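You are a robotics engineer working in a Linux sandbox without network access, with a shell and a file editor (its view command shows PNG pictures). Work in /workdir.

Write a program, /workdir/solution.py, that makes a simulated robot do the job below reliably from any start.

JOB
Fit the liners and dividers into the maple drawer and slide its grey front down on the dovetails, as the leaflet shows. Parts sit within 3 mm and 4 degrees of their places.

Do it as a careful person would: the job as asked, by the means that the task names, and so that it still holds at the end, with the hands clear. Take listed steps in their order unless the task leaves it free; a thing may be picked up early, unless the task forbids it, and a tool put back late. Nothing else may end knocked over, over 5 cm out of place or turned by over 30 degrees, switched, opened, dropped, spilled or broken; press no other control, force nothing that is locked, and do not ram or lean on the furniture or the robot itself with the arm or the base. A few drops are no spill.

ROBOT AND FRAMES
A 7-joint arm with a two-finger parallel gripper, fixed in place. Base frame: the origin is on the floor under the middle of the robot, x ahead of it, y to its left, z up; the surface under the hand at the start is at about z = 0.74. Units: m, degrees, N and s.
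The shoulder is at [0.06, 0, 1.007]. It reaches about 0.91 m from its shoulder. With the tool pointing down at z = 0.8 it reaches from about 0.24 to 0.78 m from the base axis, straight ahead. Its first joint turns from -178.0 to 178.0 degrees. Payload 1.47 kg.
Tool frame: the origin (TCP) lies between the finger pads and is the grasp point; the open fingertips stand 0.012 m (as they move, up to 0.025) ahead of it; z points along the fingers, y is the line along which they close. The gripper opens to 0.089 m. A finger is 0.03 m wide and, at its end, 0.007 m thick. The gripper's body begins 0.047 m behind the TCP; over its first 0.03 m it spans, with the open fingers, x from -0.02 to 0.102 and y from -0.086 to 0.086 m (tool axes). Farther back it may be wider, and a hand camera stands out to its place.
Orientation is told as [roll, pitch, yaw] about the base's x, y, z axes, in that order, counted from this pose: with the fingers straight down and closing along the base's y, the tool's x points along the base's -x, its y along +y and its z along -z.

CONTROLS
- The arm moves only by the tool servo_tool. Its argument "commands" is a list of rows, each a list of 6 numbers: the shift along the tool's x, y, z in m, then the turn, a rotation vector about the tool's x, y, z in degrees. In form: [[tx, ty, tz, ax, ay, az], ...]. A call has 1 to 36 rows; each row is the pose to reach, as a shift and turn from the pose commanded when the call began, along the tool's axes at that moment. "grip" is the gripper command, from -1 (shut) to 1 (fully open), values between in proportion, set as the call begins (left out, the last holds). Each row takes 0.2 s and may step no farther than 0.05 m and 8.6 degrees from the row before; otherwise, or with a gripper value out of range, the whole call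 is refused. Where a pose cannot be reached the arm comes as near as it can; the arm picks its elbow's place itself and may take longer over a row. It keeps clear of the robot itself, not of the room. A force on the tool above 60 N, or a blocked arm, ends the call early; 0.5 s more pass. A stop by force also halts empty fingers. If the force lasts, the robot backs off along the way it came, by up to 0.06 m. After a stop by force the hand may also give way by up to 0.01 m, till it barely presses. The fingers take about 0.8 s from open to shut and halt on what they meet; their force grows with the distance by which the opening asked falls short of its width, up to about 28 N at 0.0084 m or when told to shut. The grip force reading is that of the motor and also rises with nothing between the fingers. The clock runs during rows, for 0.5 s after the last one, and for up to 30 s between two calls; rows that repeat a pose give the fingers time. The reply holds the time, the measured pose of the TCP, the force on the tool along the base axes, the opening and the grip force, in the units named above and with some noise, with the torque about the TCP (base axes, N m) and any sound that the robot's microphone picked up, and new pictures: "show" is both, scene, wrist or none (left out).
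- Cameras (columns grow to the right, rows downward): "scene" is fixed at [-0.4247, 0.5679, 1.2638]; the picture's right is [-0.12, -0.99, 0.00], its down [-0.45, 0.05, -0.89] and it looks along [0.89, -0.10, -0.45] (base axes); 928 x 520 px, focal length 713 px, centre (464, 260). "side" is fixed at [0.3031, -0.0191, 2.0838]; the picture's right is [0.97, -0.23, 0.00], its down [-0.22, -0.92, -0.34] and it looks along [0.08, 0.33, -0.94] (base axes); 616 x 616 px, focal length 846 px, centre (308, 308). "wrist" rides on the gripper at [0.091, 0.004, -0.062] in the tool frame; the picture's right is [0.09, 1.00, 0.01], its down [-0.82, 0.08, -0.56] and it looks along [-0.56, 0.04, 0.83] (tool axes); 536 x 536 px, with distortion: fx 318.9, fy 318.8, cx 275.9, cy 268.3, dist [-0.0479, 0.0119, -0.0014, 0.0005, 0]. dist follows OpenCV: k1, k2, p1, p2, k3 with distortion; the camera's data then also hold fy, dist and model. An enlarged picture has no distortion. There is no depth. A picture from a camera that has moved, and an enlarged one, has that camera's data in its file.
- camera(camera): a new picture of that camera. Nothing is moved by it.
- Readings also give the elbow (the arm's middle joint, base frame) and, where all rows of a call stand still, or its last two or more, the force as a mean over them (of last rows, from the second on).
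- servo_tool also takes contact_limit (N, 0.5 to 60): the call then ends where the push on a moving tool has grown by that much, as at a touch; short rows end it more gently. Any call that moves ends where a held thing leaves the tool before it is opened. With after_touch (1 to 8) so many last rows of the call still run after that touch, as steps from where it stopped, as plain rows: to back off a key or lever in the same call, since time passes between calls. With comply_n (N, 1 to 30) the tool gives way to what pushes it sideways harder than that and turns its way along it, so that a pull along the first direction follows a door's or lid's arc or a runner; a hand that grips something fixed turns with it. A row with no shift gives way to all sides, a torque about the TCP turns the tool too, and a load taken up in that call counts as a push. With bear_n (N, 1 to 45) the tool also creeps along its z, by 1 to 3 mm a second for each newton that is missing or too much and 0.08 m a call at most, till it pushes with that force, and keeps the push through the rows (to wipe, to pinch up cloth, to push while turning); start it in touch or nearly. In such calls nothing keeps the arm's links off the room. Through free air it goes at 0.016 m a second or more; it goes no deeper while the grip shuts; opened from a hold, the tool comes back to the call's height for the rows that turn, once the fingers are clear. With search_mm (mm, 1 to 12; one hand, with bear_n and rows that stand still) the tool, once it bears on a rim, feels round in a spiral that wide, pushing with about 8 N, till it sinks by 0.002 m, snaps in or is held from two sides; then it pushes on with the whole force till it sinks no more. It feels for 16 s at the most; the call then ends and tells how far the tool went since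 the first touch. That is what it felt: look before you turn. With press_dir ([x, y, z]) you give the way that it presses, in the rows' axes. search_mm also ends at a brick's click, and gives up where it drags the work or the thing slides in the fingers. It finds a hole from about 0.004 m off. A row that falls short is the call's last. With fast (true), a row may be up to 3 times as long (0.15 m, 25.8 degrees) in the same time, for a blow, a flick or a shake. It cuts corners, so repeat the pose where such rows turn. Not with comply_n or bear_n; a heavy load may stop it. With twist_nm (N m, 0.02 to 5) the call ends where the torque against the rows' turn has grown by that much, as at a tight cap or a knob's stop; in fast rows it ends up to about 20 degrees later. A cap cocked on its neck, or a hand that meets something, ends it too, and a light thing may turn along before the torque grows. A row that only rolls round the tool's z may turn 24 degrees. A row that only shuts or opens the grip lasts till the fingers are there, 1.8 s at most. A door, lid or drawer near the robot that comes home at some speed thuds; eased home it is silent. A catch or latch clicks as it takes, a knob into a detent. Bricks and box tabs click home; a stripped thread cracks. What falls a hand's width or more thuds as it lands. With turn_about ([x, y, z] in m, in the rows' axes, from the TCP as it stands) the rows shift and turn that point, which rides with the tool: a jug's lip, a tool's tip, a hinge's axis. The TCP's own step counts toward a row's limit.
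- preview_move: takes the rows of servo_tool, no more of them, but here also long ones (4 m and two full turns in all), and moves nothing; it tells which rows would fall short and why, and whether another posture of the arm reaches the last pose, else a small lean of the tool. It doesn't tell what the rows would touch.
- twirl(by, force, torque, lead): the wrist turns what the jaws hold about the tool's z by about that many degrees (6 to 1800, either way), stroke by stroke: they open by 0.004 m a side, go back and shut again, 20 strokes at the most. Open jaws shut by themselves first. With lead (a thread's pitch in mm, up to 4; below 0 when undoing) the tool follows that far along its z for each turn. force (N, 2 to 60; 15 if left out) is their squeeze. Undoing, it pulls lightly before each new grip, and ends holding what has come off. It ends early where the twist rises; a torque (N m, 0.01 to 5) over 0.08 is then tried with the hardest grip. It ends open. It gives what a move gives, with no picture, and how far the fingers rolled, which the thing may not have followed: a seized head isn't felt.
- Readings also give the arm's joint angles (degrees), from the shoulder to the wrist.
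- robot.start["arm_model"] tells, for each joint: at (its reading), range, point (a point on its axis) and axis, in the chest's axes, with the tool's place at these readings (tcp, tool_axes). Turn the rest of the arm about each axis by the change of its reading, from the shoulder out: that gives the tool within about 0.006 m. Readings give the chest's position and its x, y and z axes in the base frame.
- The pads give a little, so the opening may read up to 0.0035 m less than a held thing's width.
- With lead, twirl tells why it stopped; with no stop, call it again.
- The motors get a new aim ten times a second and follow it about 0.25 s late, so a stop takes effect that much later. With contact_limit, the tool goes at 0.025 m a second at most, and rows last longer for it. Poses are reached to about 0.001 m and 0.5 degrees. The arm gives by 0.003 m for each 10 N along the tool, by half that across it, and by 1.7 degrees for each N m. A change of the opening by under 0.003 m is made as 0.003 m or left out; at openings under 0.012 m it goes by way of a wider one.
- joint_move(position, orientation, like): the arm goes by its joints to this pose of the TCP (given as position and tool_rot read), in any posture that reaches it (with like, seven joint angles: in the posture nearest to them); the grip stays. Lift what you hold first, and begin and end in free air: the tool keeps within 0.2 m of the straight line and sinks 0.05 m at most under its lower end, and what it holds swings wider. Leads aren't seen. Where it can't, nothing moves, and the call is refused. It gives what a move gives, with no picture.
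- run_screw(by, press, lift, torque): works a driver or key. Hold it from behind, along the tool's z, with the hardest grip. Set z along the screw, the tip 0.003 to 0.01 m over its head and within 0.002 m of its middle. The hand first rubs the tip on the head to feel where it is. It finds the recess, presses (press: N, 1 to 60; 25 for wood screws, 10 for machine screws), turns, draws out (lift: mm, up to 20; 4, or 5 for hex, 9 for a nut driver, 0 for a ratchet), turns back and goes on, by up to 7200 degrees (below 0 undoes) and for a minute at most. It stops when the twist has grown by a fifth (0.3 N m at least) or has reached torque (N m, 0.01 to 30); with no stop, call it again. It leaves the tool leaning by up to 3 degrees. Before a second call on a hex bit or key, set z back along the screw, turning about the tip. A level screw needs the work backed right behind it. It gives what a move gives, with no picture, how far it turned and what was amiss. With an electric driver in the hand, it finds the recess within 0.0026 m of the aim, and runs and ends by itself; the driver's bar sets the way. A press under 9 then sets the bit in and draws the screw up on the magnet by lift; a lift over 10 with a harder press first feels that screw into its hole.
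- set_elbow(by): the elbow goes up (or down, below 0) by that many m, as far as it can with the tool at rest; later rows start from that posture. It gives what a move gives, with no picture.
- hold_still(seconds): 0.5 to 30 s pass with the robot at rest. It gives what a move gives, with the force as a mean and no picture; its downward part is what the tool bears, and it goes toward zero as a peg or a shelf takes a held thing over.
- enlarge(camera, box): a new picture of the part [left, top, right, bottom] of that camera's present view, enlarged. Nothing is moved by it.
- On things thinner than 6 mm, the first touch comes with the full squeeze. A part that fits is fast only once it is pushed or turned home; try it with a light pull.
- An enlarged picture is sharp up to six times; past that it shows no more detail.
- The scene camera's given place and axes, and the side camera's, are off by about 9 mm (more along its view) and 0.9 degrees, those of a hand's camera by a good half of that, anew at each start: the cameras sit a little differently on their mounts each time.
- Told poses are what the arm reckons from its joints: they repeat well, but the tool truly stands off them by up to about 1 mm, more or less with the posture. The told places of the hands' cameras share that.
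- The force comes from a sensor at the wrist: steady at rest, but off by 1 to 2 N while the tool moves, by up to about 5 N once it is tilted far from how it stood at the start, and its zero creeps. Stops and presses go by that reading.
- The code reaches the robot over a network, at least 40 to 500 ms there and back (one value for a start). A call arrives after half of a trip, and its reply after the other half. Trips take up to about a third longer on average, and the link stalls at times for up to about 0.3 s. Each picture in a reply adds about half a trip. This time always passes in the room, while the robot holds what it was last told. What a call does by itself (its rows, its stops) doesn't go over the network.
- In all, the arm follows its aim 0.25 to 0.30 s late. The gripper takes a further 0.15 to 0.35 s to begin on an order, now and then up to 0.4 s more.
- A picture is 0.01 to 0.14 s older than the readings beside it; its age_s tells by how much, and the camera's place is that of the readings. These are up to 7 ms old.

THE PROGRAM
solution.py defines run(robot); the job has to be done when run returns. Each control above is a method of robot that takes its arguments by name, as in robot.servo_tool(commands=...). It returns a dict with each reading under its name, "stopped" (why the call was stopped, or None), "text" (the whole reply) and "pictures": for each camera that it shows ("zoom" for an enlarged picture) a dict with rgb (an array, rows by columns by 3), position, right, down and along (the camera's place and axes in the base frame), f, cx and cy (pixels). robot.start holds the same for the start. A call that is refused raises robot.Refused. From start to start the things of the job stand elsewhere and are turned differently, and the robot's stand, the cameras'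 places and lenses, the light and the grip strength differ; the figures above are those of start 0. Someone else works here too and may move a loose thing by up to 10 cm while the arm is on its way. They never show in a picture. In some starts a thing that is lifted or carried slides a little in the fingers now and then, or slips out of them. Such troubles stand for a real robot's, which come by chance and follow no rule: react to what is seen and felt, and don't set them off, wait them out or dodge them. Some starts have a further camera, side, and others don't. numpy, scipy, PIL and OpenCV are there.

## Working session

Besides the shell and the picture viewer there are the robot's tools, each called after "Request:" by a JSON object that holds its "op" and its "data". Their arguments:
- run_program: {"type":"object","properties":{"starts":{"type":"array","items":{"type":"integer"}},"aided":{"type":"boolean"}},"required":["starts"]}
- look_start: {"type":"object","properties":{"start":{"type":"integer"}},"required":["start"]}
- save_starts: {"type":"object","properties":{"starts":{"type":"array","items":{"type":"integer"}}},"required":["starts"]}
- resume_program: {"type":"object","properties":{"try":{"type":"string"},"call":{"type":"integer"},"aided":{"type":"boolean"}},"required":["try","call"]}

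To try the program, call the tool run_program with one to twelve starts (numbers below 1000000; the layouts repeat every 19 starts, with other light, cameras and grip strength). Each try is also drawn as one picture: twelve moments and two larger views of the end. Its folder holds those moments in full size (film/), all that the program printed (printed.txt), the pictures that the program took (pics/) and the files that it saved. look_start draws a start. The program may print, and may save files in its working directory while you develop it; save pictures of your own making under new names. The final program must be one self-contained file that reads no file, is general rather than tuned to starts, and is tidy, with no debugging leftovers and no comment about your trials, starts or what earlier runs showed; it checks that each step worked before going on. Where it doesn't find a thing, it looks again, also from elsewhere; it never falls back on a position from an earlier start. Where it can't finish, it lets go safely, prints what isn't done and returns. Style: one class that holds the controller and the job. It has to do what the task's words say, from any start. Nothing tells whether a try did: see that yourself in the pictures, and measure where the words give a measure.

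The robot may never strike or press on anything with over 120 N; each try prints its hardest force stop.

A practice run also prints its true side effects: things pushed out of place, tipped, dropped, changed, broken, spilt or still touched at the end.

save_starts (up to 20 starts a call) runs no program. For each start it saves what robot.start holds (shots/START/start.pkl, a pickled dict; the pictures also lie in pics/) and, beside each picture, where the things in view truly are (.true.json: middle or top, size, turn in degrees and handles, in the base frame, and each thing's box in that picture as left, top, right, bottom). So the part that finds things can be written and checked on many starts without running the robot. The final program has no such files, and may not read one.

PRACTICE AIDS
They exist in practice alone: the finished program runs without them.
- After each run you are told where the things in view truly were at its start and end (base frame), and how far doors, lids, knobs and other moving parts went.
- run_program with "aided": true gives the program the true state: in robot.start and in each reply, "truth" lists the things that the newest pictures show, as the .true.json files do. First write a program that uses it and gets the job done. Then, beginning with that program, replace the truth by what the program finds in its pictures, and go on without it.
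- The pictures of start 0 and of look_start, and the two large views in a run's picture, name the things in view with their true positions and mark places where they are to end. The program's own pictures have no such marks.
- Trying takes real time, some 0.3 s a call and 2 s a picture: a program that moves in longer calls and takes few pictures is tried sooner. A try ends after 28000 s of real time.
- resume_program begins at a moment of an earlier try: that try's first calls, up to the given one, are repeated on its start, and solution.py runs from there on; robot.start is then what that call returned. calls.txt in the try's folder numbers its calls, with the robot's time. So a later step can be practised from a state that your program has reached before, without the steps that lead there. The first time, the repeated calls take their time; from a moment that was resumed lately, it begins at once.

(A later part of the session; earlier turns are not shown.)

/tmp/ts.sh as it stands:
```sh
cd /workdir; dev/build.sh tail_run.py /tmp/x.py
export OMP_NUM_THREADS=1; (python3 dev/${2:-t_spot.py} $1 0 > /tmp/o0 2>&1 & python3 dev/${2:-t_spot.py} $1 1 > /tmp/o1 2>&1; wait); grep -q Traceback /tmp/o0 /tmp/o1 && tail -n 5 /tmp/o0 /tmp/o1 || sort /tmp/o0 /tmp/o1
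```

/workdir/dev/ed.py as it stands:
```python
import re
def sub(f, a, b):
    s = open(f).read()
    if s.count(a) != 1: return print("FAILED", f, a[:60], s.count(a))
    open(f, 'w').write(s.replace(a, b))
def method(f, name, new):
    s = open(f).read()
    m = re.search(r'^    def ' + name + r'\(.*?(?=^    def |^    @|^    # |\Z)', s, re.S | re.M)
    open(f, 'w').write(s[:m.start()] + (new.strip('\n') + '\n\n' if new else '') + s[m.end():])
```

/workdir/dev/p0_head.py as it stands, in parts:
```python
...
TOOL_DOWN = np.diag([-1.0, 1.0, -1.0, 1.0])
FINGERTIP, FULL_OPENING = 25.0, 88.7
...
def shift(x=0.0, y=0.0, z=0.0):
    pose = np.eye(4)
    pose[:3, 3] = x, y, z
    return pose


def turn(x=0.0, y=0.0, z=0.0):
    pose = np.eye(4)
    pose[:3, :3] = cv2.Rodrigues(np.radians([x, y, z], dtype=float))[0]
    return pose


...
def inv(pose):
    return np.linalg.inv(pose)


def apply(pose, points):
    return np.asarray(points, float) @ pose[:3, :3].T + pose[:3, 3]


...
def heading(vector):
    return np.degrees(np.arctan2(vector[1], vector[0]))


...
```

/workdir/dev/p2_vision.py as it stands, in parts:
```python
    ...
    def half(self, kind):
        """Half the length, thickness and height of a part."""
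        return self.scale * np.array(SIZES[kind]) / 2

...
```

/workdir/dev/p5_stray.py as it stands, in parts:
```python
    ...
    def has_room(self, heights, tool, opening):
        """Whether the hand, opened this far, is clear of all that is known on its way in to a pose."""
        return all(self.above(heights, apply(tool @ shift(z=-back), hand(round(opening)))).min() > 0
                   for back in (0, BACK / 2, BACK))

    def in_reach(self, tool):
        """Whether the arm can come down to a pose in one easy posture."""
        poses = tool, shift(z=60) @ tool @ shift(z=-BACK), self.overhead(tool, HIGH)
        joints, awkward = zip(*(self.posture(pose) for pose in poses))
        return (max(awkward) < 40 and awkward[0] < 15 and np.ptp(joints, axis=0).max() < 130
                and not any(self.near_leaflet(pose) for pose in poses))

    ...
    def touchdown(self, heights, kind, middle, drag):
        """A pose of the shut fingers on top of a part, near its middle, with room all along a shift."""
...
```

```bash
cd /workdir/dev && cat p4_job.py p6_run.py
```

```text
    # Going about

    def overhead(self, pose, height):
        """The pose at a height above the rim, moved toward the middle of the arm's reach if need be.

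        High up, where its load has room to swing, the tool points straight down.
        """
        pose = shift(z=self.shell[2, 3] + height - pose[2, 3]) @ (plumb(pose) if height > LOW else pose)
        outward = np.r_[pose[:2, 3], 0] / np.linalg.norm(pose[:2, 3])
        step = shift(*(8 * np.sign(520 - pose[:3, 3] @ outward) * outward))
        for _ in range(12):
            if self.posture(pose)[1] < 40:
                break
            pose = step @ pose
        return pose

    def lifted(self, pose):
        """The pose straight above at which the hand and a board in it are clear of the kit."""
        return shift(z=max(self.shell[2, 3] + 85 - pose[2, 3], 0)) @ pose

    def rise(self, height=LOW):
        if self.aim[2, 3] < self.shell[2, 3] + height - 5:
            self.move(self.lifted(self.aim), self.overhead(self.aim, height))

    def travel(self, pose, height=LOW, **options):
        """Goes over, at a carrying height, to a pose that lies above the kit, or nearly there."""
        self.rise(height)
        if self.swing(self.overhead(pose, height)):
            if not (self.move(self.lifted(pose), pose, **options) or self.reply["stopped"]):
                self.move(pose)
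            if not self.reply["stopped"] and np.linalg.norm((self.aim - pose)[:3, 3]) < 20:
                return
        raise RuntimeError("the arm could not get there")

    def feel(self, pose):
        """Goes to a nearby pose and gives the force and torque at rest there."""
        self.rows([pose], rest=2)
        return self.wrench

    def poise(self, pose):
        """Like feel, in free air, where the tool must stand at its aim."""
        self.feel(pose)
        if np.linalg.norm((self.tool - pose)[:3, 3]) > 1.6:
            self.aim = self.tool
            self.feel(pose)
        return self.wrench

    def lower(self, floor, zero, limit, pace):
        """Sinks to a height, or till the tool bears more than limit, and tells whether it does."""
        creep = 0
        for _ in range(80):
            if self.aim[2, 3] < floor + 0.01:
                return False
            if creep:
                self.feel(shift(z=-0.4) @ self.aim)
                creep -= 1
            else:
                below = shift(z=-min(self.aim[2, 3] - floor, 30 * pace)) @ self.aim
                creep = 0 if self.move(below, step=pace, rest=0, contact_limit=limit) else 4
            print('     z %.1f' % (self.tool[2, 3] - floor), creep, (self.wrench - zero)[:3] @ self.tool[:3, :3], (self.wrench - zero)[3:] @ self.tool[:3, :3])  # DBG
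            if self.wrench[2] - zero[2] > 0.8 * limit:
                return True
        raise RuntimeError("the arm could not get down there")

    # Watching the drawer

    def fitted(self):
        return [part for part in self.parts if part.seat is not None]

    def free_edges(self, part):
        """The edges of a fitted part that neither a wall nor another part abuts."""
        edges = outline(part.kind)
        middle = edges.mean(axis=1)
        free = (np.abs(middle[:, 0]) < SIZES[part.kind][0] / 2 - 1) | (part.kind == "front")
        return edges[free & ((middle[:, 1] > 0) | ("liner" not in part.kind))]

    def drawer_edges(self):
        edges = [apply(part.seat, self.free_edges(part) * self.scale) / self.scale for part in self.fitted()]
        return np.concatenate([rim_edges()] + edges)

    def watch_shell(self):
        """Measures from above where the shell stands, looking farther if it was moved.  Gives the shots."""
        for height in (380, 450, None):
            shots = self.views(self.shell, [(0, 0, 250)], (133, 127))
            shell, agree = self.refine(shots, rim_edges(), self.shell, (3, 3, 0, 0, 0, 2), (4.0, 2.0, 1.2))
            print('inspect', untwist(inv(self.shell) @ shell)[[0, 1, 5]], round(agree, 2))  # DBG
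            if agree > 0.75:
                self.shell = shell
                return shots
            if height:
                shots = shots[:1] + self.views(self.shell, [(0, 0, height)], (240, 230))[:1]
                pose = self.search(shots, rim_edges(), self.shell, 130, np.arange(-42, 43, 2), 2.0)[0][1]
                self.shell = self.search(shots, rim_edges(), pose, 16, np.arange(-2, 2.1, 0.5), 1.0)[0][1]
        raise RuntimeError("the shell was not seen where it had been")

    def inspect(self):
        """Measures where the fitted parts stand in the shell, and notes which are plainly in place."""
        shots = self.watch_shell()
        for part in self.fitted():
            pose, agree = self.refine(shots, self.free_edges(part), self.shell @ part.seat, (1, 1, 0, 0, 0, 0.5))
            part.seat = inv(self.shell) @ pose
            part.in_place = agree > 0.88 and np.abs(untwist(inv(part.planned) @ part.seat)).max() < 1.8
            print('   ', part.kind, untwist(inv(part.planned) @ part.seat)[[0, 1, 5]], round(agree, 2))  # DBG

    def seat_for(self, kind, planned):
        """The planned seat, moved as the parts have moved whose grooves hold it."""
        crossings = []
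        for part in self.fitted():
            other = inv(planned) @ part.planned
            half, other_half = self.half(kind)[0], self.half(part.kind)[0]
            if abs(other[1, 0]) > 0.9 and abs(other[0, 3]) < half + THICK and abs(other[1, 3]) < other_half:
                point = [other[0, 3], 0, 0]
                moved = apply(inv(planned) @ part.seat @ inv(other), point) - point
                crossings.append((point[0], *moved[:2]))
        if not crossings:
            return planned
        at, along, across = np.transpose(crossings)
        slope = np.polyfit(at, across, 1)[0]
        x, y = ((values.max() + values.min()) / 2 for values in (along, across - slope * at))
        return planned @ shift(x, y) @ turn(z=np.degrees(slope))

    # Taking a part

    def crowded(self, pose):
        """On which side of a board (1, -1 or 0 for none) the tall front leaves the hand no room."""
        x, y, _ = (inv(pose) @ self.parts[-1].pose)[:3, 3]
        return int(np.sign(y)) if 10 < abs(y) < 65 and abs(x) < 190 else 0

    def choose(self, kind, seat):
        """A loose part of this kind, the tool's pose on it, and its seat the better way round."""
        offset = LANE / 2 * self.scale if kind == "cross divider" else 0
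        flips = (0, 180) if kind in ("cross divider", "short divider") else (0,)
        options = []
        for part in self.parts:
            if part.kind == kind and part.seat is None:
                crowded = abs(self.crowded(part.pose))
                depth = 11 if crowded else 28
                for way, flip, lean in product((0, 180), flips, (0,) if crowded else (0, 10, 20)):
                    hold = (turn(z=way) @ TOOL_DOWN @ shift(offset, 0, depth / 2) @ turn(y=lean)
                            @ shift(z=depth / 2 - FINGERTIP))
                    poses = part.pose @ hold, self.shell @ seat @ turn(z=flip) @ hold
                    poses = [shift(z=up) @ pose for pose in poses for up in (0, 80)]
                    cost = sum(self.posture(pose)[1] for pose in poses + [self.lookout(part, hold)])
                    options.append((cost + 2 * lean + 1000 * crowded, part, hold, seat @ turn(z=flip)))
        return min(options, key=lambda option: option[0])[1:]

    def locate(self, part):
        """Looks for a part that stands upright about where it was, and tells whether it is there."""
        half, edges = self.half(part.kind)[0], outline(part.kind)
        away = self.crowded(part.pose)
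        spots = [(way * 35, way * 10 - 15 * away if away else way * 30, 220) for way in (1, -1)]
        shots = self.views(part.pose, spots, (half + 35, 25))
        ways = (0,) if part.kind == "front" else (0, 180)
        turns = np.add.outer(ways, np.linspace(-1, 1, 7) * np.degrees(1.5 / half)).ravel()
        score, pose, _ = self.search(shots, edges, part.pose, (40, 3), turns, 0.5)[0]
        pose, agree = self.refine(shots, edges, pose, (2, 2, 0, 0, 0, 2), (1.5, 1.0))
        print(' locate', untwist(inv(part.pose) @ pose)[[0, 1, 2, 5]], round(score, 2), round(agree, 2))  # DBG
        if score + agree > 1.3:
            part.pose, part.astray = pose, False
        return not part.astray

    def lookout(self, part, hold):
        """A tool pose much like the hold, with the camera close above an end of the part."""
        half = self.half(part.kind)[0]
        end, options = np.sign(hold[0, 0]) * (half - 10) if half > 50 else 0, []
        for side, lean in product((1, -1), (18, 12, 6)):
            pose = self.viewpoint(apply(part.pose, [side * end, 0, 140]), heading((part.pose @ hold)[:3, 0]), lean)
            options.append((self.posture(pose)[1] - lean / 2 - 5 * side + 100 * self.near_leaflet(pose), pose))
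        return min(options, key=lambda option: option[0])[1]

    def sight(self, part, hold):
        """Measures from close by where along its slot a part stands."""
        half, flank, _ = self.half(part.kind)
        self.travel(self.lookout(part, hold), grip=grip(2 * flank + 8))
        shot = self.snap()
        eye = (inv(part.pose) @ shot.told)[0, 3]
        ends = np.array([[(x, y - 1.6, 0), (x, y + 1.6, 0)]
                         for x in (-half, half) for y in (-2.4, -0.8, 0.8, 2.4) if abs(x - eye) < 50])
        pose, agree = self.refine([shot], outline(part.kind), part.pose, (0, 2, 0, 0, 0, 1))
        y = untwist(inv(part.pose) @ pose)[[1, 5]]  # DBG
        pose, found = self.refine([shot], ends / self.scale, pose, (2, 0, 0, 0, 0, 0), (2.5, 1.2))
        print(' end 0', untwist(inv(part.pose) @ pose)[0].round(2), round(found, 2), 'y', y, round(agree, 2))  # DBG
        if agree < 0.4 or found < 0.3:
            raise RuntimeError("it no longer stood where it had been seen")
        return part.pose @ shift((inv(part.pose) @ pose)[0, 3])

    def pick(self, part, hold):
        """Lifts a part out of its slot.  One that stands by the front is first tipped away from it."""
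        part.astray, self.last_seen = True, part.pose
        pose = upright = self.sight(part, hold)
        self.move(shift(z=45) @ pose @ hold)
        zero, side = self.poise(self.aim), self.crowded(pose)
        if side:
            pose = upright @ shift(y=-side) @ turn(x=8 * side)
            self.move(shift(z=18) @ pose @ hold)
            self.move(shift(z=7) @ pose @ hold, step=1.5, rest=0, contact_limit=5)
            pose = upright @ shift(y=-5 * side) @ turn(x=8 * side)
            self.move(shift(z=7) @ pose @ hold, step=1)
        if self.lower((pose @ hold)[2, 3], zero, 2, 0.5 if side else 3):
            self.feel(shift(z=1.5) @ self.aim)
        self.clasp(pose, 2 * self.half(part.kind)[1])
        print(' shut', self.opening, self.reply['grasp_force'], self.wrench - zero, untwist(self.held @ hold)[:3])  # DBG
        self.move(pose @ shift(z=25) @ inv(self.held), upright @ shift(0, -9 * side, 55) @ inv(self.held), step=4)

    def clasp(self, pose, width):
        """Shuts the fingers on a part of this width that has this pose."""
        self.rows([self.aim], rest=3, grip=-1)
        if abs(self.opening - width) > 3:
            print(' clasp', self.opening, width)  # DBG
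            self.let_go()
            raise RuntimeError("the fingers did not get hold of it")
        x, _, z = (inv(self.aim) @ self.tool)[:3, 3]
        self.held = shift(-x, 0, -z) @ inv(self.aim) @ pose
        self.width = self.opening

    def let_go(self):
        """Opens the fingers a little and draws them back."""
        self.held, self.last_seen = None, self.tool
        self.set_grip(self.opening + 6)
        self.move(self.aim @ shift(z=-BACK), step=12)

    def set_down(self, pose, height=LOW):
        """Stands the held part at a pose, or on whatever it meets on the way down."""
        tool = pose @ inv(self.held)
        self.travel(shift(z=60) @ tool, height)
        self.lower(tool[2, 3] - 8, self.poise(self.aim), 3.5, 1.5)
        print(' set down', (self.tool - tool)[:3, 3])  # DBG
        self.let_go()
        self.move(shift(z=50) @ self.aim)
        self.rise(height)

    def put_back(self, part):
        """Stands the held part in its slot, or in another if the hand has no room there."""
        if self.crowded(part.pose):
            top = shift(z=2 * self.half(part.kind)[2]) @ inv(self.held)
            tools = [slot @ turn(z=way) @ top for slot in self.free_slots(part) for way in (0, 180)]
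            part.pose = self.easiest(tools) @ self.held
        self.set_down(part.pose)

    # Fitting a part

    def square_up(self, seat):
        """Presses a divider that is held off its middle on top of the others, so that it hangs level."""
        rest = self.shell @ shift(0, -18, HEIGHT * self.scale) @ seat @ inv(self.held)
        self.travel(shift(z=32) @ rest)
        self.lower(rest[2, 3] - 5, self.poise(self.aim), 7, 1.5)
        print(' square', self.tool[2, 3] - rest[2, 3], self.wrench)  # DBG
        self.move(shift(z=28) @ rest)

    def align(self, part):
        """The shell's pose as the camera sees it from the arm's present posture."""
        shot = self.snap()
        screens = [(part.kind, shift(z=-slid) @ shot.tool @ self.held) for slid in (0, 20)]
        shell, agree = self.refine([shot], self.drawer_edges(), self.shell, (2, 2, 0, 0, 0, 1),
                                   (3.0, 2.0, 1.2), screens)
        print(' align', untwist(inv(self.shell) @ shell)[[0, 1, 2, 5]], round(agree, 2), self.opening)  # DBG
        if agree < 0.7:
            raise RuntimeError("the shell no longer stood where it had been seen")
        return shell

    def insert(self, part, seat):
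        """Lowers the held part into its seat and lets go.  Tells whether it was felt to go all the way.

        Where it catches, the likeliest place of the gap that is not yet ruled out is tried next.
        """
        entry = {"front": SHELL_HEIGHT, "side liner": HEIGHT + SUNK}.get(part.kind, HEIGHT) * self.scale
        half = self.half(part.kind)[0]
        aside = {"front": 0, "short divider": 0, "cross divider": 10}.get(part.kind, 32)
        above = self.shell @ seat @ shift(aside * np.sign(self.held[0, 0]), 0, entry + 28) @ inv(self.held)
        if part.kind == "cross divider":
            self.square_up(seat)
            self.move(above)
        else:
            self.travel(above)
        frame = self.align(part) @ seat

        def tool(up, offset=(0, 0, 0)):
            along, across, skew = offset
            return frame @ shift(along, across, up) @ turn(z=np.degrees(skew / half)) @ inv(self.held)

        def passes(offset, at):
            """The chance, for each place of the gap, that the part clears it at this share of its half length."""
            along, across, skew = np.moveaxis(offset - gaps, -1, 0)
            along = along * np.sign(at) if abs(at) > 0.7 and part.kind in BOARDS else np.abs(along)
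            return expit((0.8 - along) / 0.15) * expit((0.7 - np.abs(across + at * skew)) / 0.15)

        zero = self.poise(tool(entry + 26))
        rng = np.random.default_rng(0)
        gaps = rng.normal(size=(3000, 3)) * rng.choice([0.4, 0.4, 1.0], (3000, 1)) * (1.3, 1, half / 250)
        belief = np.ones(len(gaps))
        for _ in range(20 if part.kind == "front" else 10):
            bears = (self.lower(tool(entry - 7)[2, 3], zero, 0.9, 0.6)
                     or self.lower(tool(-5)[2, 3], zero, 2.5, 0.8 if part.kind == "cross divider" else 1.5))
            load = self.wrench - zero
            x, y, up, _, _, yaw = untwist(inv(frame) @ self.tool @ self.held)
            at = (inv(self.held)[0, 3] - 1000 * (load[3:] @ frame[:3, 1]) / max(load[2], 0.1)) / half
            print('  try %.2f %.2f %.2f up %.1f at %.2f' % (x, y, yaw, up, at), bears, self.opening)  # DBG
            if up < 20:
                self.let_go()
                return bears and up < 1.5
            belief *= 1 - 0.95 * passes(np.array([x, y, np.radians(yaw) * half]), np.clip(at, -1, 1))
            trials = gaps[rng.choice(len(gaps), 150, p=belief / belief.sum()), None]
            offset = trials[np.argmax((passes(trials, -1) * passes(trials, 1)) @ belief), 0]
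            self.rows([shift(z=3) @ self.aim, shift(z=3) @ self.aim, tool(up + 2.5, offset)])
        raise RuntimeError("it would not go in")

    def push_home(self, seat):
        """Slides a standing liner against its wall with the fingers' edges, low down."""
        face = self.shell @ seat @ shift(0, THICK / 2 * self.scale + 16, FINGERTIP - 1 - HEIGHT * self.scale)
        home = self.easiest([face @ turn(z=way) @ TOOL_DOWN for way in (90, -90)])

        def tool(gap):
            return shift(*(gap * face[:3, 1])) @ home

        self.travel(shift(z=80) @ tool(26), grip=grip(60))
        if not self.move(tool(26), step=4, rest=0, contact_limit=6):
            raise RuntimeError("something lay in the fingers' way")
        self.move(tool(2), tool(0), tool(-1.5), step=2)
        self.move(tool(8), step=4)

    def press_home(self, part, seat):
        """Presses with shut fingers where a part's top belongs.  Tells whether it is there, at its full depth."""
        x = LANE / 2 * self.scale if part.kind == "cross divider" else 0
        top = self.shell @ seat @ shift(x, 5 if "liner" in part.kind else 0)
        tool = self.easiest([top @ turn(z=way) @ TOOL_DOWN @ shift(z=-FINGERTIP) for way in (0, 180)])
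        self.travel(shift(z=70) @ tool, grip=-0.97)
        zero = self.poise(self.aim)
        if self.lower(tool[2, 3] - 5, zero, 1.5, 1.5) and self.tool[2, 3] < tool[2, 3] + 22:
            self.lower(tool[2, 3] - 6, zero, 7, 0.6)
        print(' press', self.tool[2, 3] - tool[2, 3], self.wrench - zero)  # DBG
        return -2.5 < self.tool[2, 3] - tool[2, 3] < 1.5

    def install(self, part, hold, planned):
        """Takes a part from its rack to its seat."""
        seat, liner = self.seat_for(part.kind, planned), "liner" in part.kind
        print('==', part.kind, untwist(inv(planned) @ seat)[[0, 1, 5]], 'from', untwist(inv(self.bench) @ part.pose)[[0, 1, 2, 5]], 't', self.reply['time'])  # DBG
        self.pick(part, hold)
        try:
            down = self.insert(part, seat @ shift(y=19 * liner))
        except RuntimeError:
            over_seat = np.linalg.norm((self.tool - self.shell @ seat)[:2, 3]) < 45
            if self.held is not None or not over_seat:
                raise
            down = False
        if liner:
            self.push_home(planned)
        if not (down or self.press_home(part, seat)):
            raise RuntimeError("it did not sit down in its seat")
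        part.seat, part.planned, part.astray = seat, planned, False

    def confirm(self, parts):
        """Checks that these parts sit in their places: by sight, and where that leaves doubt, by touch."""
        self.inspect()
        for part in [part for part in parts if not part.in_place]:
            liner = "liner" in part.kind
            if liner:
                self.push_home(part.planned)
            if not self.press_home(part, part.planned):
                part.seat, part.astray, self.last_seen = None, True, self.tool
                raise RuntimeError(f"a {part.kind} was not in its seat")
            if liner:
                self.inspect()

    # The job

    def planned_seat(self, step):
        """The pose in the shell's frame that a step of the leaflet gives its part."""
        kind, x, y, yaw = step
        top = SIZES["front"][2] - SHELL_HEIGHT if kind == "front" else -SUNK
        return shift(*(self.scale * np.array([x, y, top]))) @ turn(z=yaw)

    def steps_left(self):
        return [step for step in STEPS if all(part.step != step for part in self.fitted())]

    def clearance(self, pose, edges):
        """How far an outline at this pose stays from the boards' racks and from the leaflet."""
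        points = apply(pose, chop(edges, 5, 0)[:, 0] * self.scale)
        plate = self.scale * np.array(RACK_BLOCKS["board"][0])[[1, 3]]
        gaps = [(np.abs(apply(inv(self.slot(part)), points)[:, :2]) - plate).max(axis=1).min()
                for part in self.parts if part.kind in BOARDS]
        return min(*gaps, 4 - apply(inv(self.leaflet), points)[:, 0].max())

    def make_room(self):
        """Slides the empty shell a little, by one of its walls, if the front would come down on a rack."""
        front = self.planned_seat(STEPS[-1])
        print('room', self.clearance(self.shell @ front, outline("front")))  # DBG
        if self.clearance(self.shell @ front, outline("front")) > 2.5:
            return

        def merit(offset):
            shell = self.shell @ offset
            gap = min(self.clearance(shell @ front, outline("front")), self.clearance(shell, rim_edges()) + 3, 8)
            return 5 * gap - np.linalg.norm(untwist(offset) * (1, 1, 1, 3, 3, 3))

        offset = max((shift(x, y) @ turn(z=yaw / 2) for x, y, yaw in product(range(-20, 21, 4), repeat=3)), key=merit)
        heights = cv2.dilate(self.relief(), np.ones((3, 3)))
        holds = [turn(z=side) @ shift(0, (wall - WALL / 2) * self.scale) @ turn(z=way) @ TOOL_DOWN
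                 for side, wall in zip(range(0, 360, 90), 2 * (SHELL_Y, SHELL_X)) for way in (0, 180)]
        tool = min((self.shell @ hold for hold in holds),
                   key=lambda pose: self.posture(pose)[1] + 1000 * (not self.has_room(heights, pose, WALL + 10)))
        print(' slide', untwist(offset), untwist(inv(self.bench) @ tool)[:3])  # DBG
        self.travel(shift(z=45) @ tool, grip=grip(WALL + 10))
        self.lower(tool[2, 3], self.poise(self.aim), 2, 3)
        self.clasp(self.shell, WALL * self.scale)
        self.shell = self.shell @ offset
        self.move(self.shell @ inv(self.held), step=1, rest=0, contact_limit=12)
        print(' slid', self.reply['stopped'], self.wrench)  # DBG
        self.let_go()
        self.watch_shell()

    def assemble(self):
        """Works through the leaflet.  After a setback, it puts things in order and starts the step afresh."""
        setbacks, part = 0, None
        while steps := self.steps_left():
            try:
                if self.held is not None:
                    self.put_back(part)
                if setbacks:
                    self.inspect()
                for part in self.parts:
                    if part.astray:
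                        self.retrieve(part)
                if not self.fitted():
                    self.make_room()
                part, hold, planned = self.choose(steps[0][0], self.planned_seat(steps[0]))
                part.step = steps[0]
                self.install(part, hold, planned)
                self.confirm([part] if steps[1:] else self.parts)
                setbacks = 0
            except RuntimeError:
                print(' SETBACK', sys.exc_info()[1], apply(inv(self.bench), self.tool[:3, 3]), self.reply['time'], 'call', self.robot.n)  # DBG
                setbacks += 1
                if setbacks == 8:
                    raise

    def retire(self):
        """Sets down whatever is still held, and takes the hand clear."""
        if self.held is not None:
            self.lower(self.shell[2, 3] - SHELL_HEIGHT * self.scale, self.feel(self.aim), 3.5, 3)
            self.let_go()
        if self.shell is not None:
            self.rise()

    def run(self):
        try:
            self.survey()
            self.assemble()
        except (RuntimeError, LookupError, self.robot.Refused) as error:
            print(traceback.format_exc()[-600:])  # DBG
            print(f"Stopped: {error}.")
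            print("Not fitted:", ", ".join(step[0] for step in self.steps_left()))
        with suppress(RuntimeError, self.robot.Refused):
            self.retire()
```

```bash
cd /workdir/dev && cat p5_stray.py; cat t_plan2.py
```

```text
    # Finding a part that has gone astray

    def place(self, part):
        return part.pose if part.seat is None else self.shell @ part.seat

    def cells(self, points):
        """Where points lie on a height map."""
        return (points[..., :2] - self.bench[:2, 3]) / MAP_CELL + MAP_SIZE / 2

    def above(self, heights, points):
        """How far points lie above a height map."""
        x, y = np.moveaxis((self.cells(points) + 0.5).astype(int).clip(0, MAP_SIZE - 1), -1, 0)
        return points[..., 2] - heights[y, x]

    def slot(self, part):
        """The frame on the floor of a part's slot, in the middle of its rack."""
        mates = [(inv(part.home) @ other.home)[:2, 3] for other in self.parts if other.kind in BOARDS]
        middle = np.median([x for x, _ in sorted(mates, key=lambda mate: abs(mate[1]))[:4]])
        return part.home @ shift(middle, 0, -2 * self.half(part.kind)[2])

    def relief(self):
        """A height map of the table, the shell, the racks and the parts whose places are known."""
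        blocks = [(self.shell, block) for block in SHELL_BLOCKS]
        blocks.append((self.place(self.parts[-1]) @ shift(0, *(self.scale * np.array(HANDLE[1:]))), (0, HANDLE[0], 0, 8, 5)))
        for part in self.parts:
            slot = self.slot(part)
            blocks += [(slot, block) for block in RACK_BLOCKS.get(part.kind, RACK_BLOCKS["board"])]
            if not part.astray:
                blocks.append((self.place(part), (0, SIZES[part.kind][0] / 2, 0, SIZES[part.kind][1] / 2, 0)))
        tops = [apply(frame, self.scale * np.array([(x0, y0, z), (x1, y0, z), (x1, y1, z), (x0, y1, z)]) * mirror)
                for frame, (x0, x1, y0, y1, z) in blocks for mirror in product((1, -1), (1, -1), (1,))]
        heights = np.full((MAP_SIZE, MAP_SIZE), self.shell[2, 3] - SHELL_HEIGHT * self.scale, np.float32)
        for top in sorted(tops, key=lambda top: top[0, 2]):
            cv2.fillConvexPoly(heights, np.round(self.cells(top)).astype(np.int32), top[0, 2])
        return heights

    def known_edges(self, shot):
        """The pieces of edge that the shell and the parts whose places are known may show in a shot."""
        parts = [(part.kind, self.place(part)) for part in self.parts if not part.astray]
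        bodies = [(self.shell, prism(rim_edges(), HEIGHT + SUNK))]
        bodies += [(pose, prism(outline(kind), SIZES[kind][2])) for kind, pose in parts]
        pieces = np.concatenate([apply(pose, chop(edges, 16, 0) * self.scale) for pose, edges in bodies])
        return pieces[~self.screened(shot, pieces.mean(axis=1), parts, -1)]

    @staticmethod
    def straight_edges(shot):
        """The ends of the clear straight edges in a picture, the longest first."""
        layers = (255 * (np.nan_to_num(shot.image) / 255) ** 0.6).astype(np.uint8)
        detector = cv2.createLineSegmentDetector(cv2.LSD_REFINE_STD, 0.8, 0.8, 0.8)
        found = [detector.detect(np.ascontiguousarray(layers[..., k]))[0] for k in (0, 2)]
        ends = np.concatenate([[np.eye(2)]] + [lines.reshape(-1, 2, 2) for lines in found if lines is not None])
        along = ends[:, 1:] - ends[:, :1]
        length = np.linalg.norm(along[:, 0], axis=1)
        spots = ends[:, :1] + np.linspace(0, 1, 9)[:, None] * along
        across = 2 * along[..., ::-1] * (1, -1) / length[:, None, None]
        left, right = (cv2.remap(shot.image, np.float32(spots + side), None, cv2.INTER_LINEAR).mean(axis=1) + 20
                       for side in (across, -across))
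        x, y = ends.mean(axis=1).astype(int).clip(0, shot.size - 1).T
        clear = shot.valid[y, x] & (np.abs(np.log(left / right)).max(axis=1) > CONTRAST) & (length > 7)
        return ends[clear][np.argsort(-length[clear])]

    def sketch(self, shot, heights):
        """Adds to a shot what it can see, its straight edges, and maps of the distance to unknown ones."""
        shot.camera = shot.told @ self.correction
        shot.horizon = self.horizon(heights, shot.camera[:3, 3])
        shot.valid = cv2.erode(np.uint8(np.isfinite(shot.image[..., 0])), np.ones((7, 7)), borderValue=0) > 0
        ends, known = self.straight_edges(shot), pixels(shot, apply(inv(shot.camera), self.known_edges(shot)))
        pixel = (shot.camera[2, 3] - self.shell[2, 3]) / shot.focal[0]
        found, shot.known = np.zeros((2, DIRECTIONS, *shot.valid.shape), np.uint8)
        for layers, lines, width in ((found, ends, 1), (shot.known, known, int(2 / pixel) + 1)):
            for (a, b), k in product(lines, (0, 1)):
                layer = layers[int(heading(b - a) % 180 * DIRECTIONS / 180 + k) % DIRECTIONS]
                cv2.line(layer, *np.round([a, b]).astype(int).tolist(), 1, width)
        shot.gaps = np.float16([pixel * cv2.distanceTransform(layer, cv2.DIST_L2, 3).clip(0, 99)
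                                for layer in np.uint8(found <= shot.known)])
        shot.lines = self.rays(shot, ends[:400]) @ shot.camera[:3, :3].T

    @staticmethod
    def rays(shot, spots):
        """The rays, in the camera's frame, through spots of its picture."""
        flat = ((spots - shot.centre) / shot.focal).reshape(-1, 1, 2)
        flat = cv2.undistortPoints(flat, np.eye(3), shot.dist).reshape(spots.shape)
        return np.concatenate([flat, np.ones_like(flat[..., :1])], axis=-1)

    def support(self, shots, pieces, blur, facing=lambda eye: 1.0):
        """In what share of the sketched shots each piece of edge shows, and in what share it should."""
        total, count, middle, along = 0.0, 0.0, pieces.mean(axis=-2), unit(pieces[..., 1, :] - pieces[..., 0, :])
        for shot in shots:
            eye, ends = shot.camera[:3, 3], pixels(shot, apply(inv(shot.camera), pieces))
            x, y = np.moveaxis((ends.mean(axis=-2) + 0.5).astype(int).clip(0, shot.size - 1), -1, 0)
            angle = heading(np.moveaxis(ends[..., 1, :] - ends[..., 0, :], -1, 0))
            spot = np.round(angle * DIRECTIONS / 180).astype(int) % DIRECTIONS, y, x
            broadside = np.minimum(3 * (1 - (along * unit(middle - eye)).sum(axis=-1) ** 2), 1)
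            due = facing(eye) * broadside * (self.above(shot.horizon, middle) > 0) * (1 - 0.7 * shot.known[spot])
            total = total + due * shot.valid[y, x] * np.exp(-0.5 * (np.float32(shot.gaps[spot]) / blur) ** 2)
            count = count + due * np.maximum(shot.valid[y, x], 0.2)
        return total / len(shots), count / len(shots)

    def horizon(self, heights, eye):
        """The map of the lowest heights that can be seen from a place and are clear of known things."""
        heights = cv2.dilate(heights, np.ones((3, 3))) + 2
        lowest = heights
        for share in np.arange(0.01, 0.3, 0.01):
            matrix = np.c_[(1 - share) * np.eye(2), share * self.cells(eye)]
            nearer = cv2.warpAffine(heights, matrix, heights.shape, flags=cv2.WARP_INVERSE_MAP)
            lowest = np.maximum(lowest, (nearer - share * eye[2]) / (1 - share))
        return lowest.astype(np.float32)

    def strange_lines(self, shots, longest):
        """Straight edges in space that belong to nothing known, the clearest first."""
        lines = [np.empty((0, 2, 3))]
        for a, b in combinations(shots, 2):
            eye, normals = a.camera[:3, 3], np.cross(b.lines[:, 0], b.lines[:, 1])
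            depth = (normals @ (b.camera[:3, 3] - eye)) / (a.lines @ normals.T + 1e-12)
            ends = eye + np.moveaxis(depth, 2, 0)[..., None] * a.lines
            length = np.linalg.norm(ends[:, :, 1] - ends[:, :, 0], axis=-1)
            sight = ends.mean(axis=2) - b.camera[:3, 3]
            between = (np.cross(b.lines[:, :1], sight) * np.cross(sight, b.lines[:, 1:])).sum(axis=-1) > 0
            low = (np.abs(ends[..., 2] - self.shell[2, 3]) < SHELL_HEIGHT + 5 + self.headroom).all(axis=-1)
            lines.append(ends[between & low & (length > 20) & (length < longest + 5)])
        lines = np.concatenate(lines)
        lines = lines[~self.by_leaflet(lines.mean(axis=1), 3)]
        points = lines[:, :1] + np.linspace(0, 1, 7)[:, None] * (lines[:, 1:] - lines[:, :1])
        total, count = self.support(shots, np.stack([points[:, :-1], points[:, 1:]], axis=2), 0.8)
        scores = total.sum(axis=1) / (count.sum(axis=1) + 2) * np.linalg.norm(lines[:, 1] - lines[:, 0], axis=1) ** 0.1
        return lines[best_apart(scores, lines.mean(axis=1), 6, 60)]

    def evidence(self, shots, kind, poses, pieces, blur):
        """The support for pieces of edge on a part, for each pose of its middle, and where the pieces then lie."""
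        middle = pieces.mean(axis=1)
        outward = np.sign(middle) * (np.abs(middle) > self.half(kind) - 0.01)
        turns, places = poses[:, :3, :3], poses[:, None, :3, 3]

        def facing(eye):
            """An edge between two faces that are both in sight counts for less."""
            return np.array([0, 1, 0.4])[(((eye - places) @ turns - middle) * outward > 0).sum(axis=-1)]

        placed = (pieces.reshape(-1, 3) @ turns.transpose(0, 2, 1) + places).reshape(len(poses), -1, 2, 3)
        return *self.support(shots, placed, blur, facing), placed.mean(axis=2)

    def rate(self, shots, heights, kind, poses, blur):
        """How well the shots bear out all four sides of a part, for each of these poses of its middle."""
        pieces, half = wire_frame(kind) * self.scale, self.half(kind)
        total, count, points = self.evidence(shots, kind, poses, pieces, blur)
        rims = np.transpose([way * pieces[..., axis].mean(axis=1) > half[axis] - 0.01
                             for axis, way in product((0, 2), (1, -1))])
        rims = rims / rims.sum(axis=0)
        shares = (total @ rims + 0.05) / (count @ rims + 0.1)
        clear = self.above(heights, points)
        buried, afloat = (clear < -3).mean(axis=1), np.clip(clear.min(axis=1) - 6, 0, 20)
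        return np.exp(np.log(shares).mean(axis=1)) - 2 * buried - 0.02 * afloat

    def polish(self, shots, heights, kind, pose, blurs):
        """Improves a pose of a part's middle by rounds of trials.  Gives its rating and the pose."""
        rng, length = np.random.default_rng(0), SIZES[kind][0]
        spread = np.diag([length / 40, 0.6, 0.6, 2, 80 / length, 80 / length]) ** 2 * blurs[0] ** 2
        for blur in blurs:
            steps = rng.multivariate_normal(np.zeros(6), spread, 100)
            scores = self.rate(shots, heights, kind, pose @ np.array([twist(step) for step in steps]), blur)
            best = steps[np.argsort(-scores)[:12]]
            pose, spread = pose @ twist(best.mean(axis=0)), (spread + best.T @ best / len(best)) / 2
        return self.rate(shots, heights, kind, pose[None], blurs[-1])[0], pose

    def spot(self, shots, kind):
        """The likeliest poses of a stray part's middle, with their ratings, the best first."""
        heights = self.relief()
        for shot in shots:
            self.sketch(shot, heights)
        heights = cv2.erode(heights, np.ones((5, 5)))
        x, y, z = self.half(kind)
        rolls = np.array([turn(x=roll) @ shift(0, side, z) for roll in range(0, 360, 6) for side in (y, -y)])
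        guesses = []
        for a, b in self.strange_lines(shots, 2 * x):
            length = np.linalg.norm(b - a)
            frame = shift(*(a + b) / 2) @ turn(z=heading(b - a)) @ turn(y=np.degrees(np.arcsin((a - b)[2] / length)))
            poses = np.concatenate([frame @ shift(share * (x - length / 2)) @ rolls for share in np.linspace(-1, 1, 3 + int((2 * x - length) / 25))])
            scores = self.rate(shots, heights, kind, poses, 2.0)
            guesses.append((scores.max(), poses[scores.argmax()]))
        guesses.sort(key=lambda guess: -guess[0])
        guesses = [self.polish(shots, heights, kind, pose, np.geomspace(2.5, 0.8, 12)) for _, pose in guesses[:20]]
        guesses.sort(key=lambda guess: -guess[0])
        guesses += [self.polish(shots, heights, kind, pose @ turn(y=quarter), np.geomspace(2, 0.8, 20))
                    for _, pose in guesses[:3] for quarter in ((0, 90) if x < 2 * z else (0,))]
        return sorted(guesses, key=lambda guess: -guess[0])

    def right_way_up(self, shots, kind, pose):
        """The pose of a divider's middle, turned over if its notches show on the wrong edge."""
        if kind not in NOTCHES:
            return pose
        places, edge = NOTCHES[kind]
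        _, y, z = self.half(kind) * (1, 1, edge)
        cuts = self.scale * np.add.outer(places, (-GROOVE / 2, GROOVE / 2)).ravel()
        lines = np.concatenate([sides([(y, 0), (y, z), (-y, z), (-y, 0)], x)[:3, :, [2, 0, 1]] for x in cuts])
        poses = np.array([pose, pose @ turn(x=180)])
        total, count, _ = self.evidence(shots, kind, poses, chop(lines, 12, 1), 1.0)
        print(' way up', (total - 0.4 * count).sum(axis=1))  # DBG
        return poses[(total - 0.4 * count).sum(axis=1).argmax()]

    def examine(self, kind, pose):
        """Looks closely from all round at a part whose middle is at about this pose.  Gives rating and pose."""
        shots = self.views(level(pose), AROUND, (self.half(kind)[0] + 25, 50))[1::2]
        score, pose = (self.spot(shots, kind) + [(0.0, pose)])[0]
        print(' examine', round(score, 2), untwist(inv(self.bench) @ pose), 'call', self.robot.n)  # DBG
        return score, self.right_way_up(shots, kind, pose)

    def hunt(self, kind):
        """Searches the bench outward from where a part was last.  Yields likely poses of its middle."""
        first, doubtful = (inv(self.bench) @ self.last_seen)[:2, 3], []
        others = sorted(product((-90, 90), range(-450, 451, 180)), key=lambda spot: np.linalg.norm(spot - first))
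        for x, y in [first] + others:
            guesses = self.spot(self.views(self.bench @ shift(x, y, -20), AROUND, (125, 125)), kind)
            guesses = [guess for guess in guesses if guess[0] > 0.45]
            places = np.array([pose[:3, 3] for _, pose in guesses])
            for k in best_apart(np.array([score for score, _ in guesses]), places, 40, 2):
                print(' guess', (round(x), round(y)), round(guesses[k][0], 2), untwist(inv(self.bench) @ guesses[k][1]))  # DBG
                score, pose = self.examine(kind, guesses[k][1])
                if score > 0.65:
                    yield pose
                elif score > 0.56:
                    doubtful.append((score, pose))
        if doubtful:
            yield max(doubtful, key=lambda guess: guess[0])[1]

    # Standing a stray part up again

    def free_slots(self, part):
        """The empty slots for boards in which the hand has room, the nearest to a part's own first."""
        slots = [self.slot(other) for other in self.parts
                 if other.kind in BOARDS and (other is part or other.seat is not None)]
        loose = [other.pose for other in self.parts if other is not part and other.seat is None]
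        slots = [slot for slot in slots
                 if not self.crowded(slot) and all(abs((inv(slot) @ pose)[1, 3]) > 15 for pose in loose)]
        return sorted(slots, key=lambda slot: np.linalg.norm((slot - part.home)[:3, 3]))

    def stands(self, part):
        """Poses of a part's middle on the racks: upright ones, ones on its end, and flat ones."""
        x, y, z = self.half(part.kind)
        short = part.kind == "short divider"
        posts, post_height = ((0,), 0) if short else ((-62, 62), POST)
        upright = [shift(z=z) @ turn(x=tip) for tip in ((0,) if part.kind in NOTCHES else (0, 180))]
        on_end = [shift(post * self.scale, 0, x) @ turn(y=tip) for post in posts for tip in (90, -90)]
        flat = [shift(z=y + post_height * self.scale) @ turn(x=tip) for tip in (90, -90)]
        floors = [slot @ turn(z=way) for slot in self.free_slots(part)[:4]
                  for way in range(0, 360, 45 if short else 180)]
        return [[floor @ pose for floor in floors for pose in poses] for poses in (upright, on_end, flat)]

    def has_room(self, heights, tool, opening):
        """Whether the hand, opened this far, is clear of all that is known on its way in to a pose."""
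        return all(self.above(heights, apply(tool @ shift(z=-back), hand(round(opening)))).min() > 0
                   for back in (0, BACK / 2, BACK))

    def in_reach(self, tool):
        """Whether the arm can come down to a pose in one easy posture."""
        poses = tool, shift(z=60) @ tool @ shift(z=-BACK), self.overhead(tool, HIGH)
        joints, awkward = zip(*(self.posture(pose) for pose in poses))
        return (max(awkward) < 40 and awkward[0] < 15 and np.ptp(joints, axis=0).max() < 130
                and not any(self.near_leaflet(pose) for pose in poses))

    def holds(self, heights, kind, middle, play):
        """Ways to take a part at this pose: cost, the tool's pose on its middle, and the width held.

        The fingers must have room when they are open by play more than that width.
        """
        half, found = self.half(kind), []
        pad = np.array(list(product(np.arange(-14, 15, 2.0), [0], np.arange(-14, 22.1, 1.5))))
        corners = wire_frame(kind).reshape(-1, 3) * self.scale
        for frame, angle, way in product((turn(), turn(x=90), turn(y=90) @ turn(x=90)), range(0, 360, 15), (0, 180)):
            facing = frame @ turn(y=angle) @ turn(z=way)
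            x, y, z = np.abs(half @ frame[:3, :3])
            if 2 * y > 60 or tilt(middle @ facing) > 56 or not self.in_reach(middle @ facing):
                continue
            for along in np.linspace(-x, x, 7 + int(x / 10)):
                spots = apply(frame, [(along, 0, deep) for deep in np.arange(-z - 12, z + 12)]) - 22 * facing[:3, 2]
                area = 3.0 * (np.abs(spots[:, None] + apply(facing, pad)) < half).all(axis=2).sum(axis=1)
                costs = 1000 / (area + 1) + (along / 25) ** 2 + (tilt(middle @ facing) / 25) ** 2
                wood = (corners - spots[:, None]) @ facing[:3, :3]
                for low, high in BODY_BOXES:
                    costs += 100 * ((wood > np.subtract(low, 8)) & (wood < np.add(high, 8))).all(axis=2).any(axis=1)
                options = ((costs[k], shift(*spots[k]) @ facing, 2 * y) for k in np.argsort(costs) if costs[k] < 35)
                found += islice((option for option in options if self.has_room(heights, middle @ option[1], 2 * y + play)), 1)
        return found

    def transfers(self, heights, kind, middle, goals, play):
        """Yields the goals to which a part can be carried, the easiest first, each with a hold and its width."""
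        options = [(cost + (tilt(goal @ hold) / 25) ** 2, k, hold, width)
                   for cost, hold, width in self.holds(heights, kind, middle, play) for k, goal in enumerate(goals)
                   if tilt(goal @ hold) < 80]
        served = set()
        for _, k, hold, width in sorted(options, key=lambda option: option[0]):
            if (k not in served and self.has_room(heights, shift(z=-4) @ goals[k] @ hold, width + 8)
                    and self.in_reach(goals[k] @ hold) and self.in_reach(middle @ hold)):
                served.add(k)
                yield goals[k], hold, width

    def plans(self, heights, kind, middle, stages, play=6):
        """Yields lists of transfers that take a part to a goal of each stage in turn."""
        for first in islice(self.transfers(heights, kind, middle, stages[0], play), 12):
            for rest in self.plans(heights, kind, first[0], stages[1:]) if stages[1:] else [[]]:
                yield [first] + rest

    def plan_rescue(self, heights, part, middle, play=6):
        """The fewest transfers that stand a part upright, or none at all."""
        upright, on_end, flat = self.stands(part)
        routes = [upright], [on_end, upright], [flat, upright], [flat, on_end, upright]
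        return next((plan for stages in routes for plan in self.plans(heights, part.kind, middle, stages, play)), [])

    def drags(self, heights, kind, middle):
        """Yields the shifts over the bench that are open to a fallen part, short and edgewise ones first."""
        wood, ground = apply(middle, wire_frame(kind) * self.scale), cv2.erode(heights, np.ones((7, 7)))
        lowest = min(self.above(ground, wood).min(), 0) - 3
        bounds = np.maximum(np.abs(apply(inv(self.bench), middle[:3, 3])) + 1, (110, 350, 0))
        drags = [length * (level(middle) @ turn(z=way))[:3, 0] for length in (20, 45, 75, 110) for way in range(0, 360, 45)]
        for drag in sorted(drags, key=lambda drag: np.linalg.norm(drag) + 150 * abs(unit(drag) @ middle[:3, 1])):
            if (all(self.above(ground, wood + share * drag).min() > lowest for share in np.linspace(0, 1, 20))
                    and (np.abs(apply(inv(self.bench), middle[:3, 3] + drag)) < bounds).all()
                    and not self.by_leaflet(wood + drag, 0).any()):
                yield drag

    def touchdown(self, heights, kind, middle, drag):
        """A pose of the shut fingers on top of a part, near its middle, with room all along a shift."""
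        wood = apply(middle, list(product(*(np.linspace(-h, h, int(h)) for h in self.half(kind)))))
        frame = shift(*middle[:3, 3]) @ turn(z=heading(drag))
        for spot, roll in product(sorted(product(range(0, 81, 8), range(-21, 22, 3)), key=np.linalg.norm), (0, 180, 90, 270)):
            tool = frame @ shift(*spot) @ turn(z=roll) @ TOOL_DOWN
            x, y, z = apply(inv(tool), wood).T
            tool = tool @ shift(z=z[(np.abs(x) < 11) & (np.abs(y) < 3)].min(initial=99) + 2 - FINGERTIP)
            path = [shift(*(share * drag)) @ tool for share in np.linspace(0, 1, 9)]
            if all(self.has_room(heights, pose, 0) for pose in path) and all(map(self.in_reach, path[::8])):
                return tool
        return None

    def nudge(self, heights, part, middle):
        """Draws a part with the fingertips to where they can get round it.  Tells whether it found a way."""
        for drag in self.drags(heights, part.kind, middle):
            tool = self.touchdown(heights, part.kind, middle, drag)
            if tool is not None and self.plan_rescue(heights, part, shift(*drag) @ middle):
                break
        else:
            return False
        print(' nudge', (drag @ self.bench[:3, :3])[:2].round(), 'call', self.robot.n)  # DBG
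        self.travel(shift(z=40) @ tool, HIGH, grip=-0.97)
        zero, strokes = self.poise(self.aim), int(np.linalg.norm(drag) / 15)
        for _ in range(strokes):
            if not (self.lower(tool[2, 3] - 6, zero, 4, 1.5)
                    and self.move(shift(*(drag / strokes)) @ self.aim, step=3, rest=0, contact_limit=8)):
                break
        self.last_seen = self.tool
        self.move(shift(z=50) @ self.aim)
        return True

    def reach_for(self, heights, tool, width):
        """Takes the open fingers round a fallen part.  Where something is in their way, they draw back."""
        play = next((gap for gap in (36, 20, 12) if self.has_room(heights, tool, width + gap)), 6)
        back = tool @ shift(z=-BACK)
        self.travel(shift(z=40) @ back, HIGH, grip=grip(width + play))
        if self.move(back, step=4, rest=0, contact_limit=8):
            zero = self.poise(back)
            for _ in range(5):
                if self.move(tool, step=2.5, rest=0, contact_limit=3) or np.linalg.norm((self.feel(self.aim) - zero)[:3]) > 1.5:
                    break
        print(' approach', round(tilt(tool)), play, round(width), 'short', round(np.linalg.norm((self.aim - tool)[:3, 3]), 1), self.joints, 'call', self.robot.n)  # DBG
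        if np.linalg.norm((self.aim - tool)[:3, 3]) > 4:
            self.move(self.aim @ shift(z=-BACK))
            return False
        if not np.allclose(self.aim, tool):
            self.feel(self.aim @ shift(z=-1.5))
        return True

    def carry(self, kind, middle, goal):
        """Carries the held part from one pose of its middle to another, or else back."""
        self.move(shift(z=55) @ self.aim, step=4)
        try:
            self.set_down(goal, HIGH)
            middle = goal
        finally:
            if self.held is not None:
                self.set_down(middle, HIGH)
            top = apply(middle, wire_frame(kind) * self.scale)[..., 2].max()
            self.headroom = max(top - self.shell[2, 3] - 50, 0.0)

    def stand_up(self, part, middle):
        """Stands a fallen part on a rack, or draws it into the open.  Tells whether it could do either."""
        heights = cv2.dilate(self.relief(), np.ones((3, 3))) + 0.5
        plan = self.plan_rescue(heights, part, middle) or self.plan_rescue(heights, part, middle, -2)
        for goal, hold, width in plan:
            if not self.reach_for(heights, middle @ hold, width):
                break
            self.clasp(middle, width)
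            self.carry(part.kind, middle, goal)
            middle = goal
            if goal is plan[-1][0]:
                part.pose = level(goal) @ shift(z=self.half(part.kind)[2])
                return True
        return self.nudge(heights, part, middle)

    def retrieve(self, part):
        """Finds a part that has gone astray and, if it has fallen, stands it on a rack again.

        The fingers can't span the front when it lies flat, so that is only looked for in its rack.
        """
        for _ in range(6):
            if self.locate(part):
                return
            if part.kind != "front":
                self.set_grip(THICK)
                if not any(self.stand_up(part, middle) for middle in self.hunt(part.kind)):
                    break
                self.watch_shell()
        raise LookupError(f"a {part.kind} has fallen and could not be stood up again")

import sys,os,re; sys.path.insert(0,'/workdir/dev')
from t_cache import *
import lib
C=['013_24_0','014_22_2','014_25_0','014_28_1','014_35_2','014_36_1']+[h for h in HUNTS if re.match('019.*near|016_4_0570',h)]
for f in [c for c in C if re.search(sys.argv[1],c)][int(sys.argv[2])::2]:
    j,p,D,S,c=case(f); W=[]; lib.print=lambda *a: W.append(a[1])
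    if not os.path.exists(f'/tmp/pose_{f}.npy'):
        G=j.spot(S,p.kind); np.save(f'/tmp/pose_{f}.npy',j.right_way_up(S,p.kind,G[0][1])); W.append('score %.2f'%G[0][0])
    M=np.load(f'/tmp/pose_{f}.npy'); t0=time.time()
    H=cv2.dilate(j.relief(), np.ones((3, 3))) + 0.5
    def stop(*a,**k): raise StopIteration
    j.travel=stop; res=[len(j.plan_rescue(H,p,M)),len(j.plan_rescue(H,p,M,-2))]; t1=time.time()
    try: j.nudge(H,p,M)
    except StopIteration: pass
    print(f,p.kind[:5],apply(inv(j.bench),M[:3,3]).round(),'err %.0f'%np.linalg.norm(M[:3,3]-c),res,'drags',len(list(j.drags(H,p.kind,M))),*W,'%.0fs %.0fs'%(t1-t0,time.time()-t1),flush=True)
```

```bash
cd /workdir/dev && cat > /tmp/e1.py <<'EOF'
from ed import *
method('p5_stray.py','touchdown','''    def touchdown(self, heights, kind, middle, drag):
        """A pose of the shut fingers on top of a part, near its middle, with room all along a shift."""
        wood = apply(middle, list(product(*(np.linspace(-h, h, int(h)) for h in self.half(kind)))))
        frame = shift(*middle[:3, 3]) @ turn(z=heading(drag))
        rolls = [turn(z=roll) @ TOOL_DOWN for roll in (0, 180, 90, 270)]
        rolls = [roll for roll in rolls if self.in_reach(shift(z=FINGERTIP) @ frame @ roll)]
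        spots = sorted(product(range(0, 81, 8), range(-21, 22, 3)), key=np.linalg.norm)
        for spot, roll in product(spots, rolls):
            tool = frame @ shift(*spot) @ roll
            x, y, z = apply(inv(tool), wood).T
            under = z[(np.abs(x) < 11) & (np.abs(y) < 3)]
            if len(under):
                tool = tool @ shift(z=under.min() + 2 - FINGERTIP)
                path = [shift(*(share * drag)) @ tool for share in np.linspace(0, 1, 9)]
                if all(self.has_room(heights, pose, 0) for pose in path) and all(map(self.in_reach, path[::8])):
                    return tool
        return None
''')
EOF
PYTHONPATH=. python3 /tmp/e1.py && time bash /tmp/ts.sh . t_plan2.py
```

```text
013_24_0 long  [   2. -142.  -30.] err 1 [0, 0] drags 7 3s 12s
014_22_2 short [ 229. -242.  -49.] err 1 [0, 0] drags 11 9s 2s
014_25_0 short [  22. -279.  -44.] err 1 [0, 2] drags 25 [ 3. 20.] 6s 4s
014_28_1 short [ 367. -310.  -51.] err 4 [0, 0] drags 6 24s 3s
014_35_2 short [ 133. -254.  -48.] err 2 [0, 0] drags 0 11s 0s
014_36_1 cross [-10. 152. -36.] err 1 [0, 0] drags 5 [ 4. 20.] 4s 3s
016_4_0570_near short [ 142. -247.  -49.] err 1 [0, 0] drags 8 score 0.85 24s 4s
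019_0_0121_near side  [ -4. 170. -23.] err 2 [0, 0] drags 7 score 0.79 [-19.  -5.] 8s 6s
019_0_0156_near side  [-11. 170. -28.] err 1 [0, 0] drags 4 score 0.78 [-74.  -9.] 4s 10s
019_11_0589_near short [ 158. -126.  -20.] err 296 [0, 0] drags 6 score 0.63 3s 0s
019_12_0124_near side  [ -2. 147. -29.] err 2 [0, 0] drags 7 score 0.74 [20. -1.] 8s 1s
019_12_0158_near side  [  2. 159. -37.] err 1 [0, 0] drags 14 score 0.66 [-75.   1.] 6s 12s
019_2_0258_near end l [-19. -90. -20.] err 2 [0, 0] drags 4 score 0.60 4s 0s
019_2_0527_near end l [-18. -90. -22.] err 2 [0, 0] drags 4 score 0.65 4s 0s
019_6_0286_near end l [-34.  93. -18.] err 4 [1, 1] drags 4 score 0.59 1s 0s
019_6_0553_near end l [-34. 104. -21.] err 3 [0, 0] drags 3 score 0.57 [  2. -20.] 3s 0s
019_8_0310_near side  [ 85.  25. -40.] err 27 [2, 2] drags 24 score 0.66 [-4. 20.] 6s 3s
019_8_0412_near side  [ 83.  22. -18.] err 2 [0, 0] drags 4 score 0.65 7s 0s
019_8_0897_near side  [ 48.  15. -36.] err 3 [0, 0] drags 3 score 0.61 [-19.  -5.] 4s 2s
real	2m45.859s
user	5m6.398s
sys	0m1.089s
```

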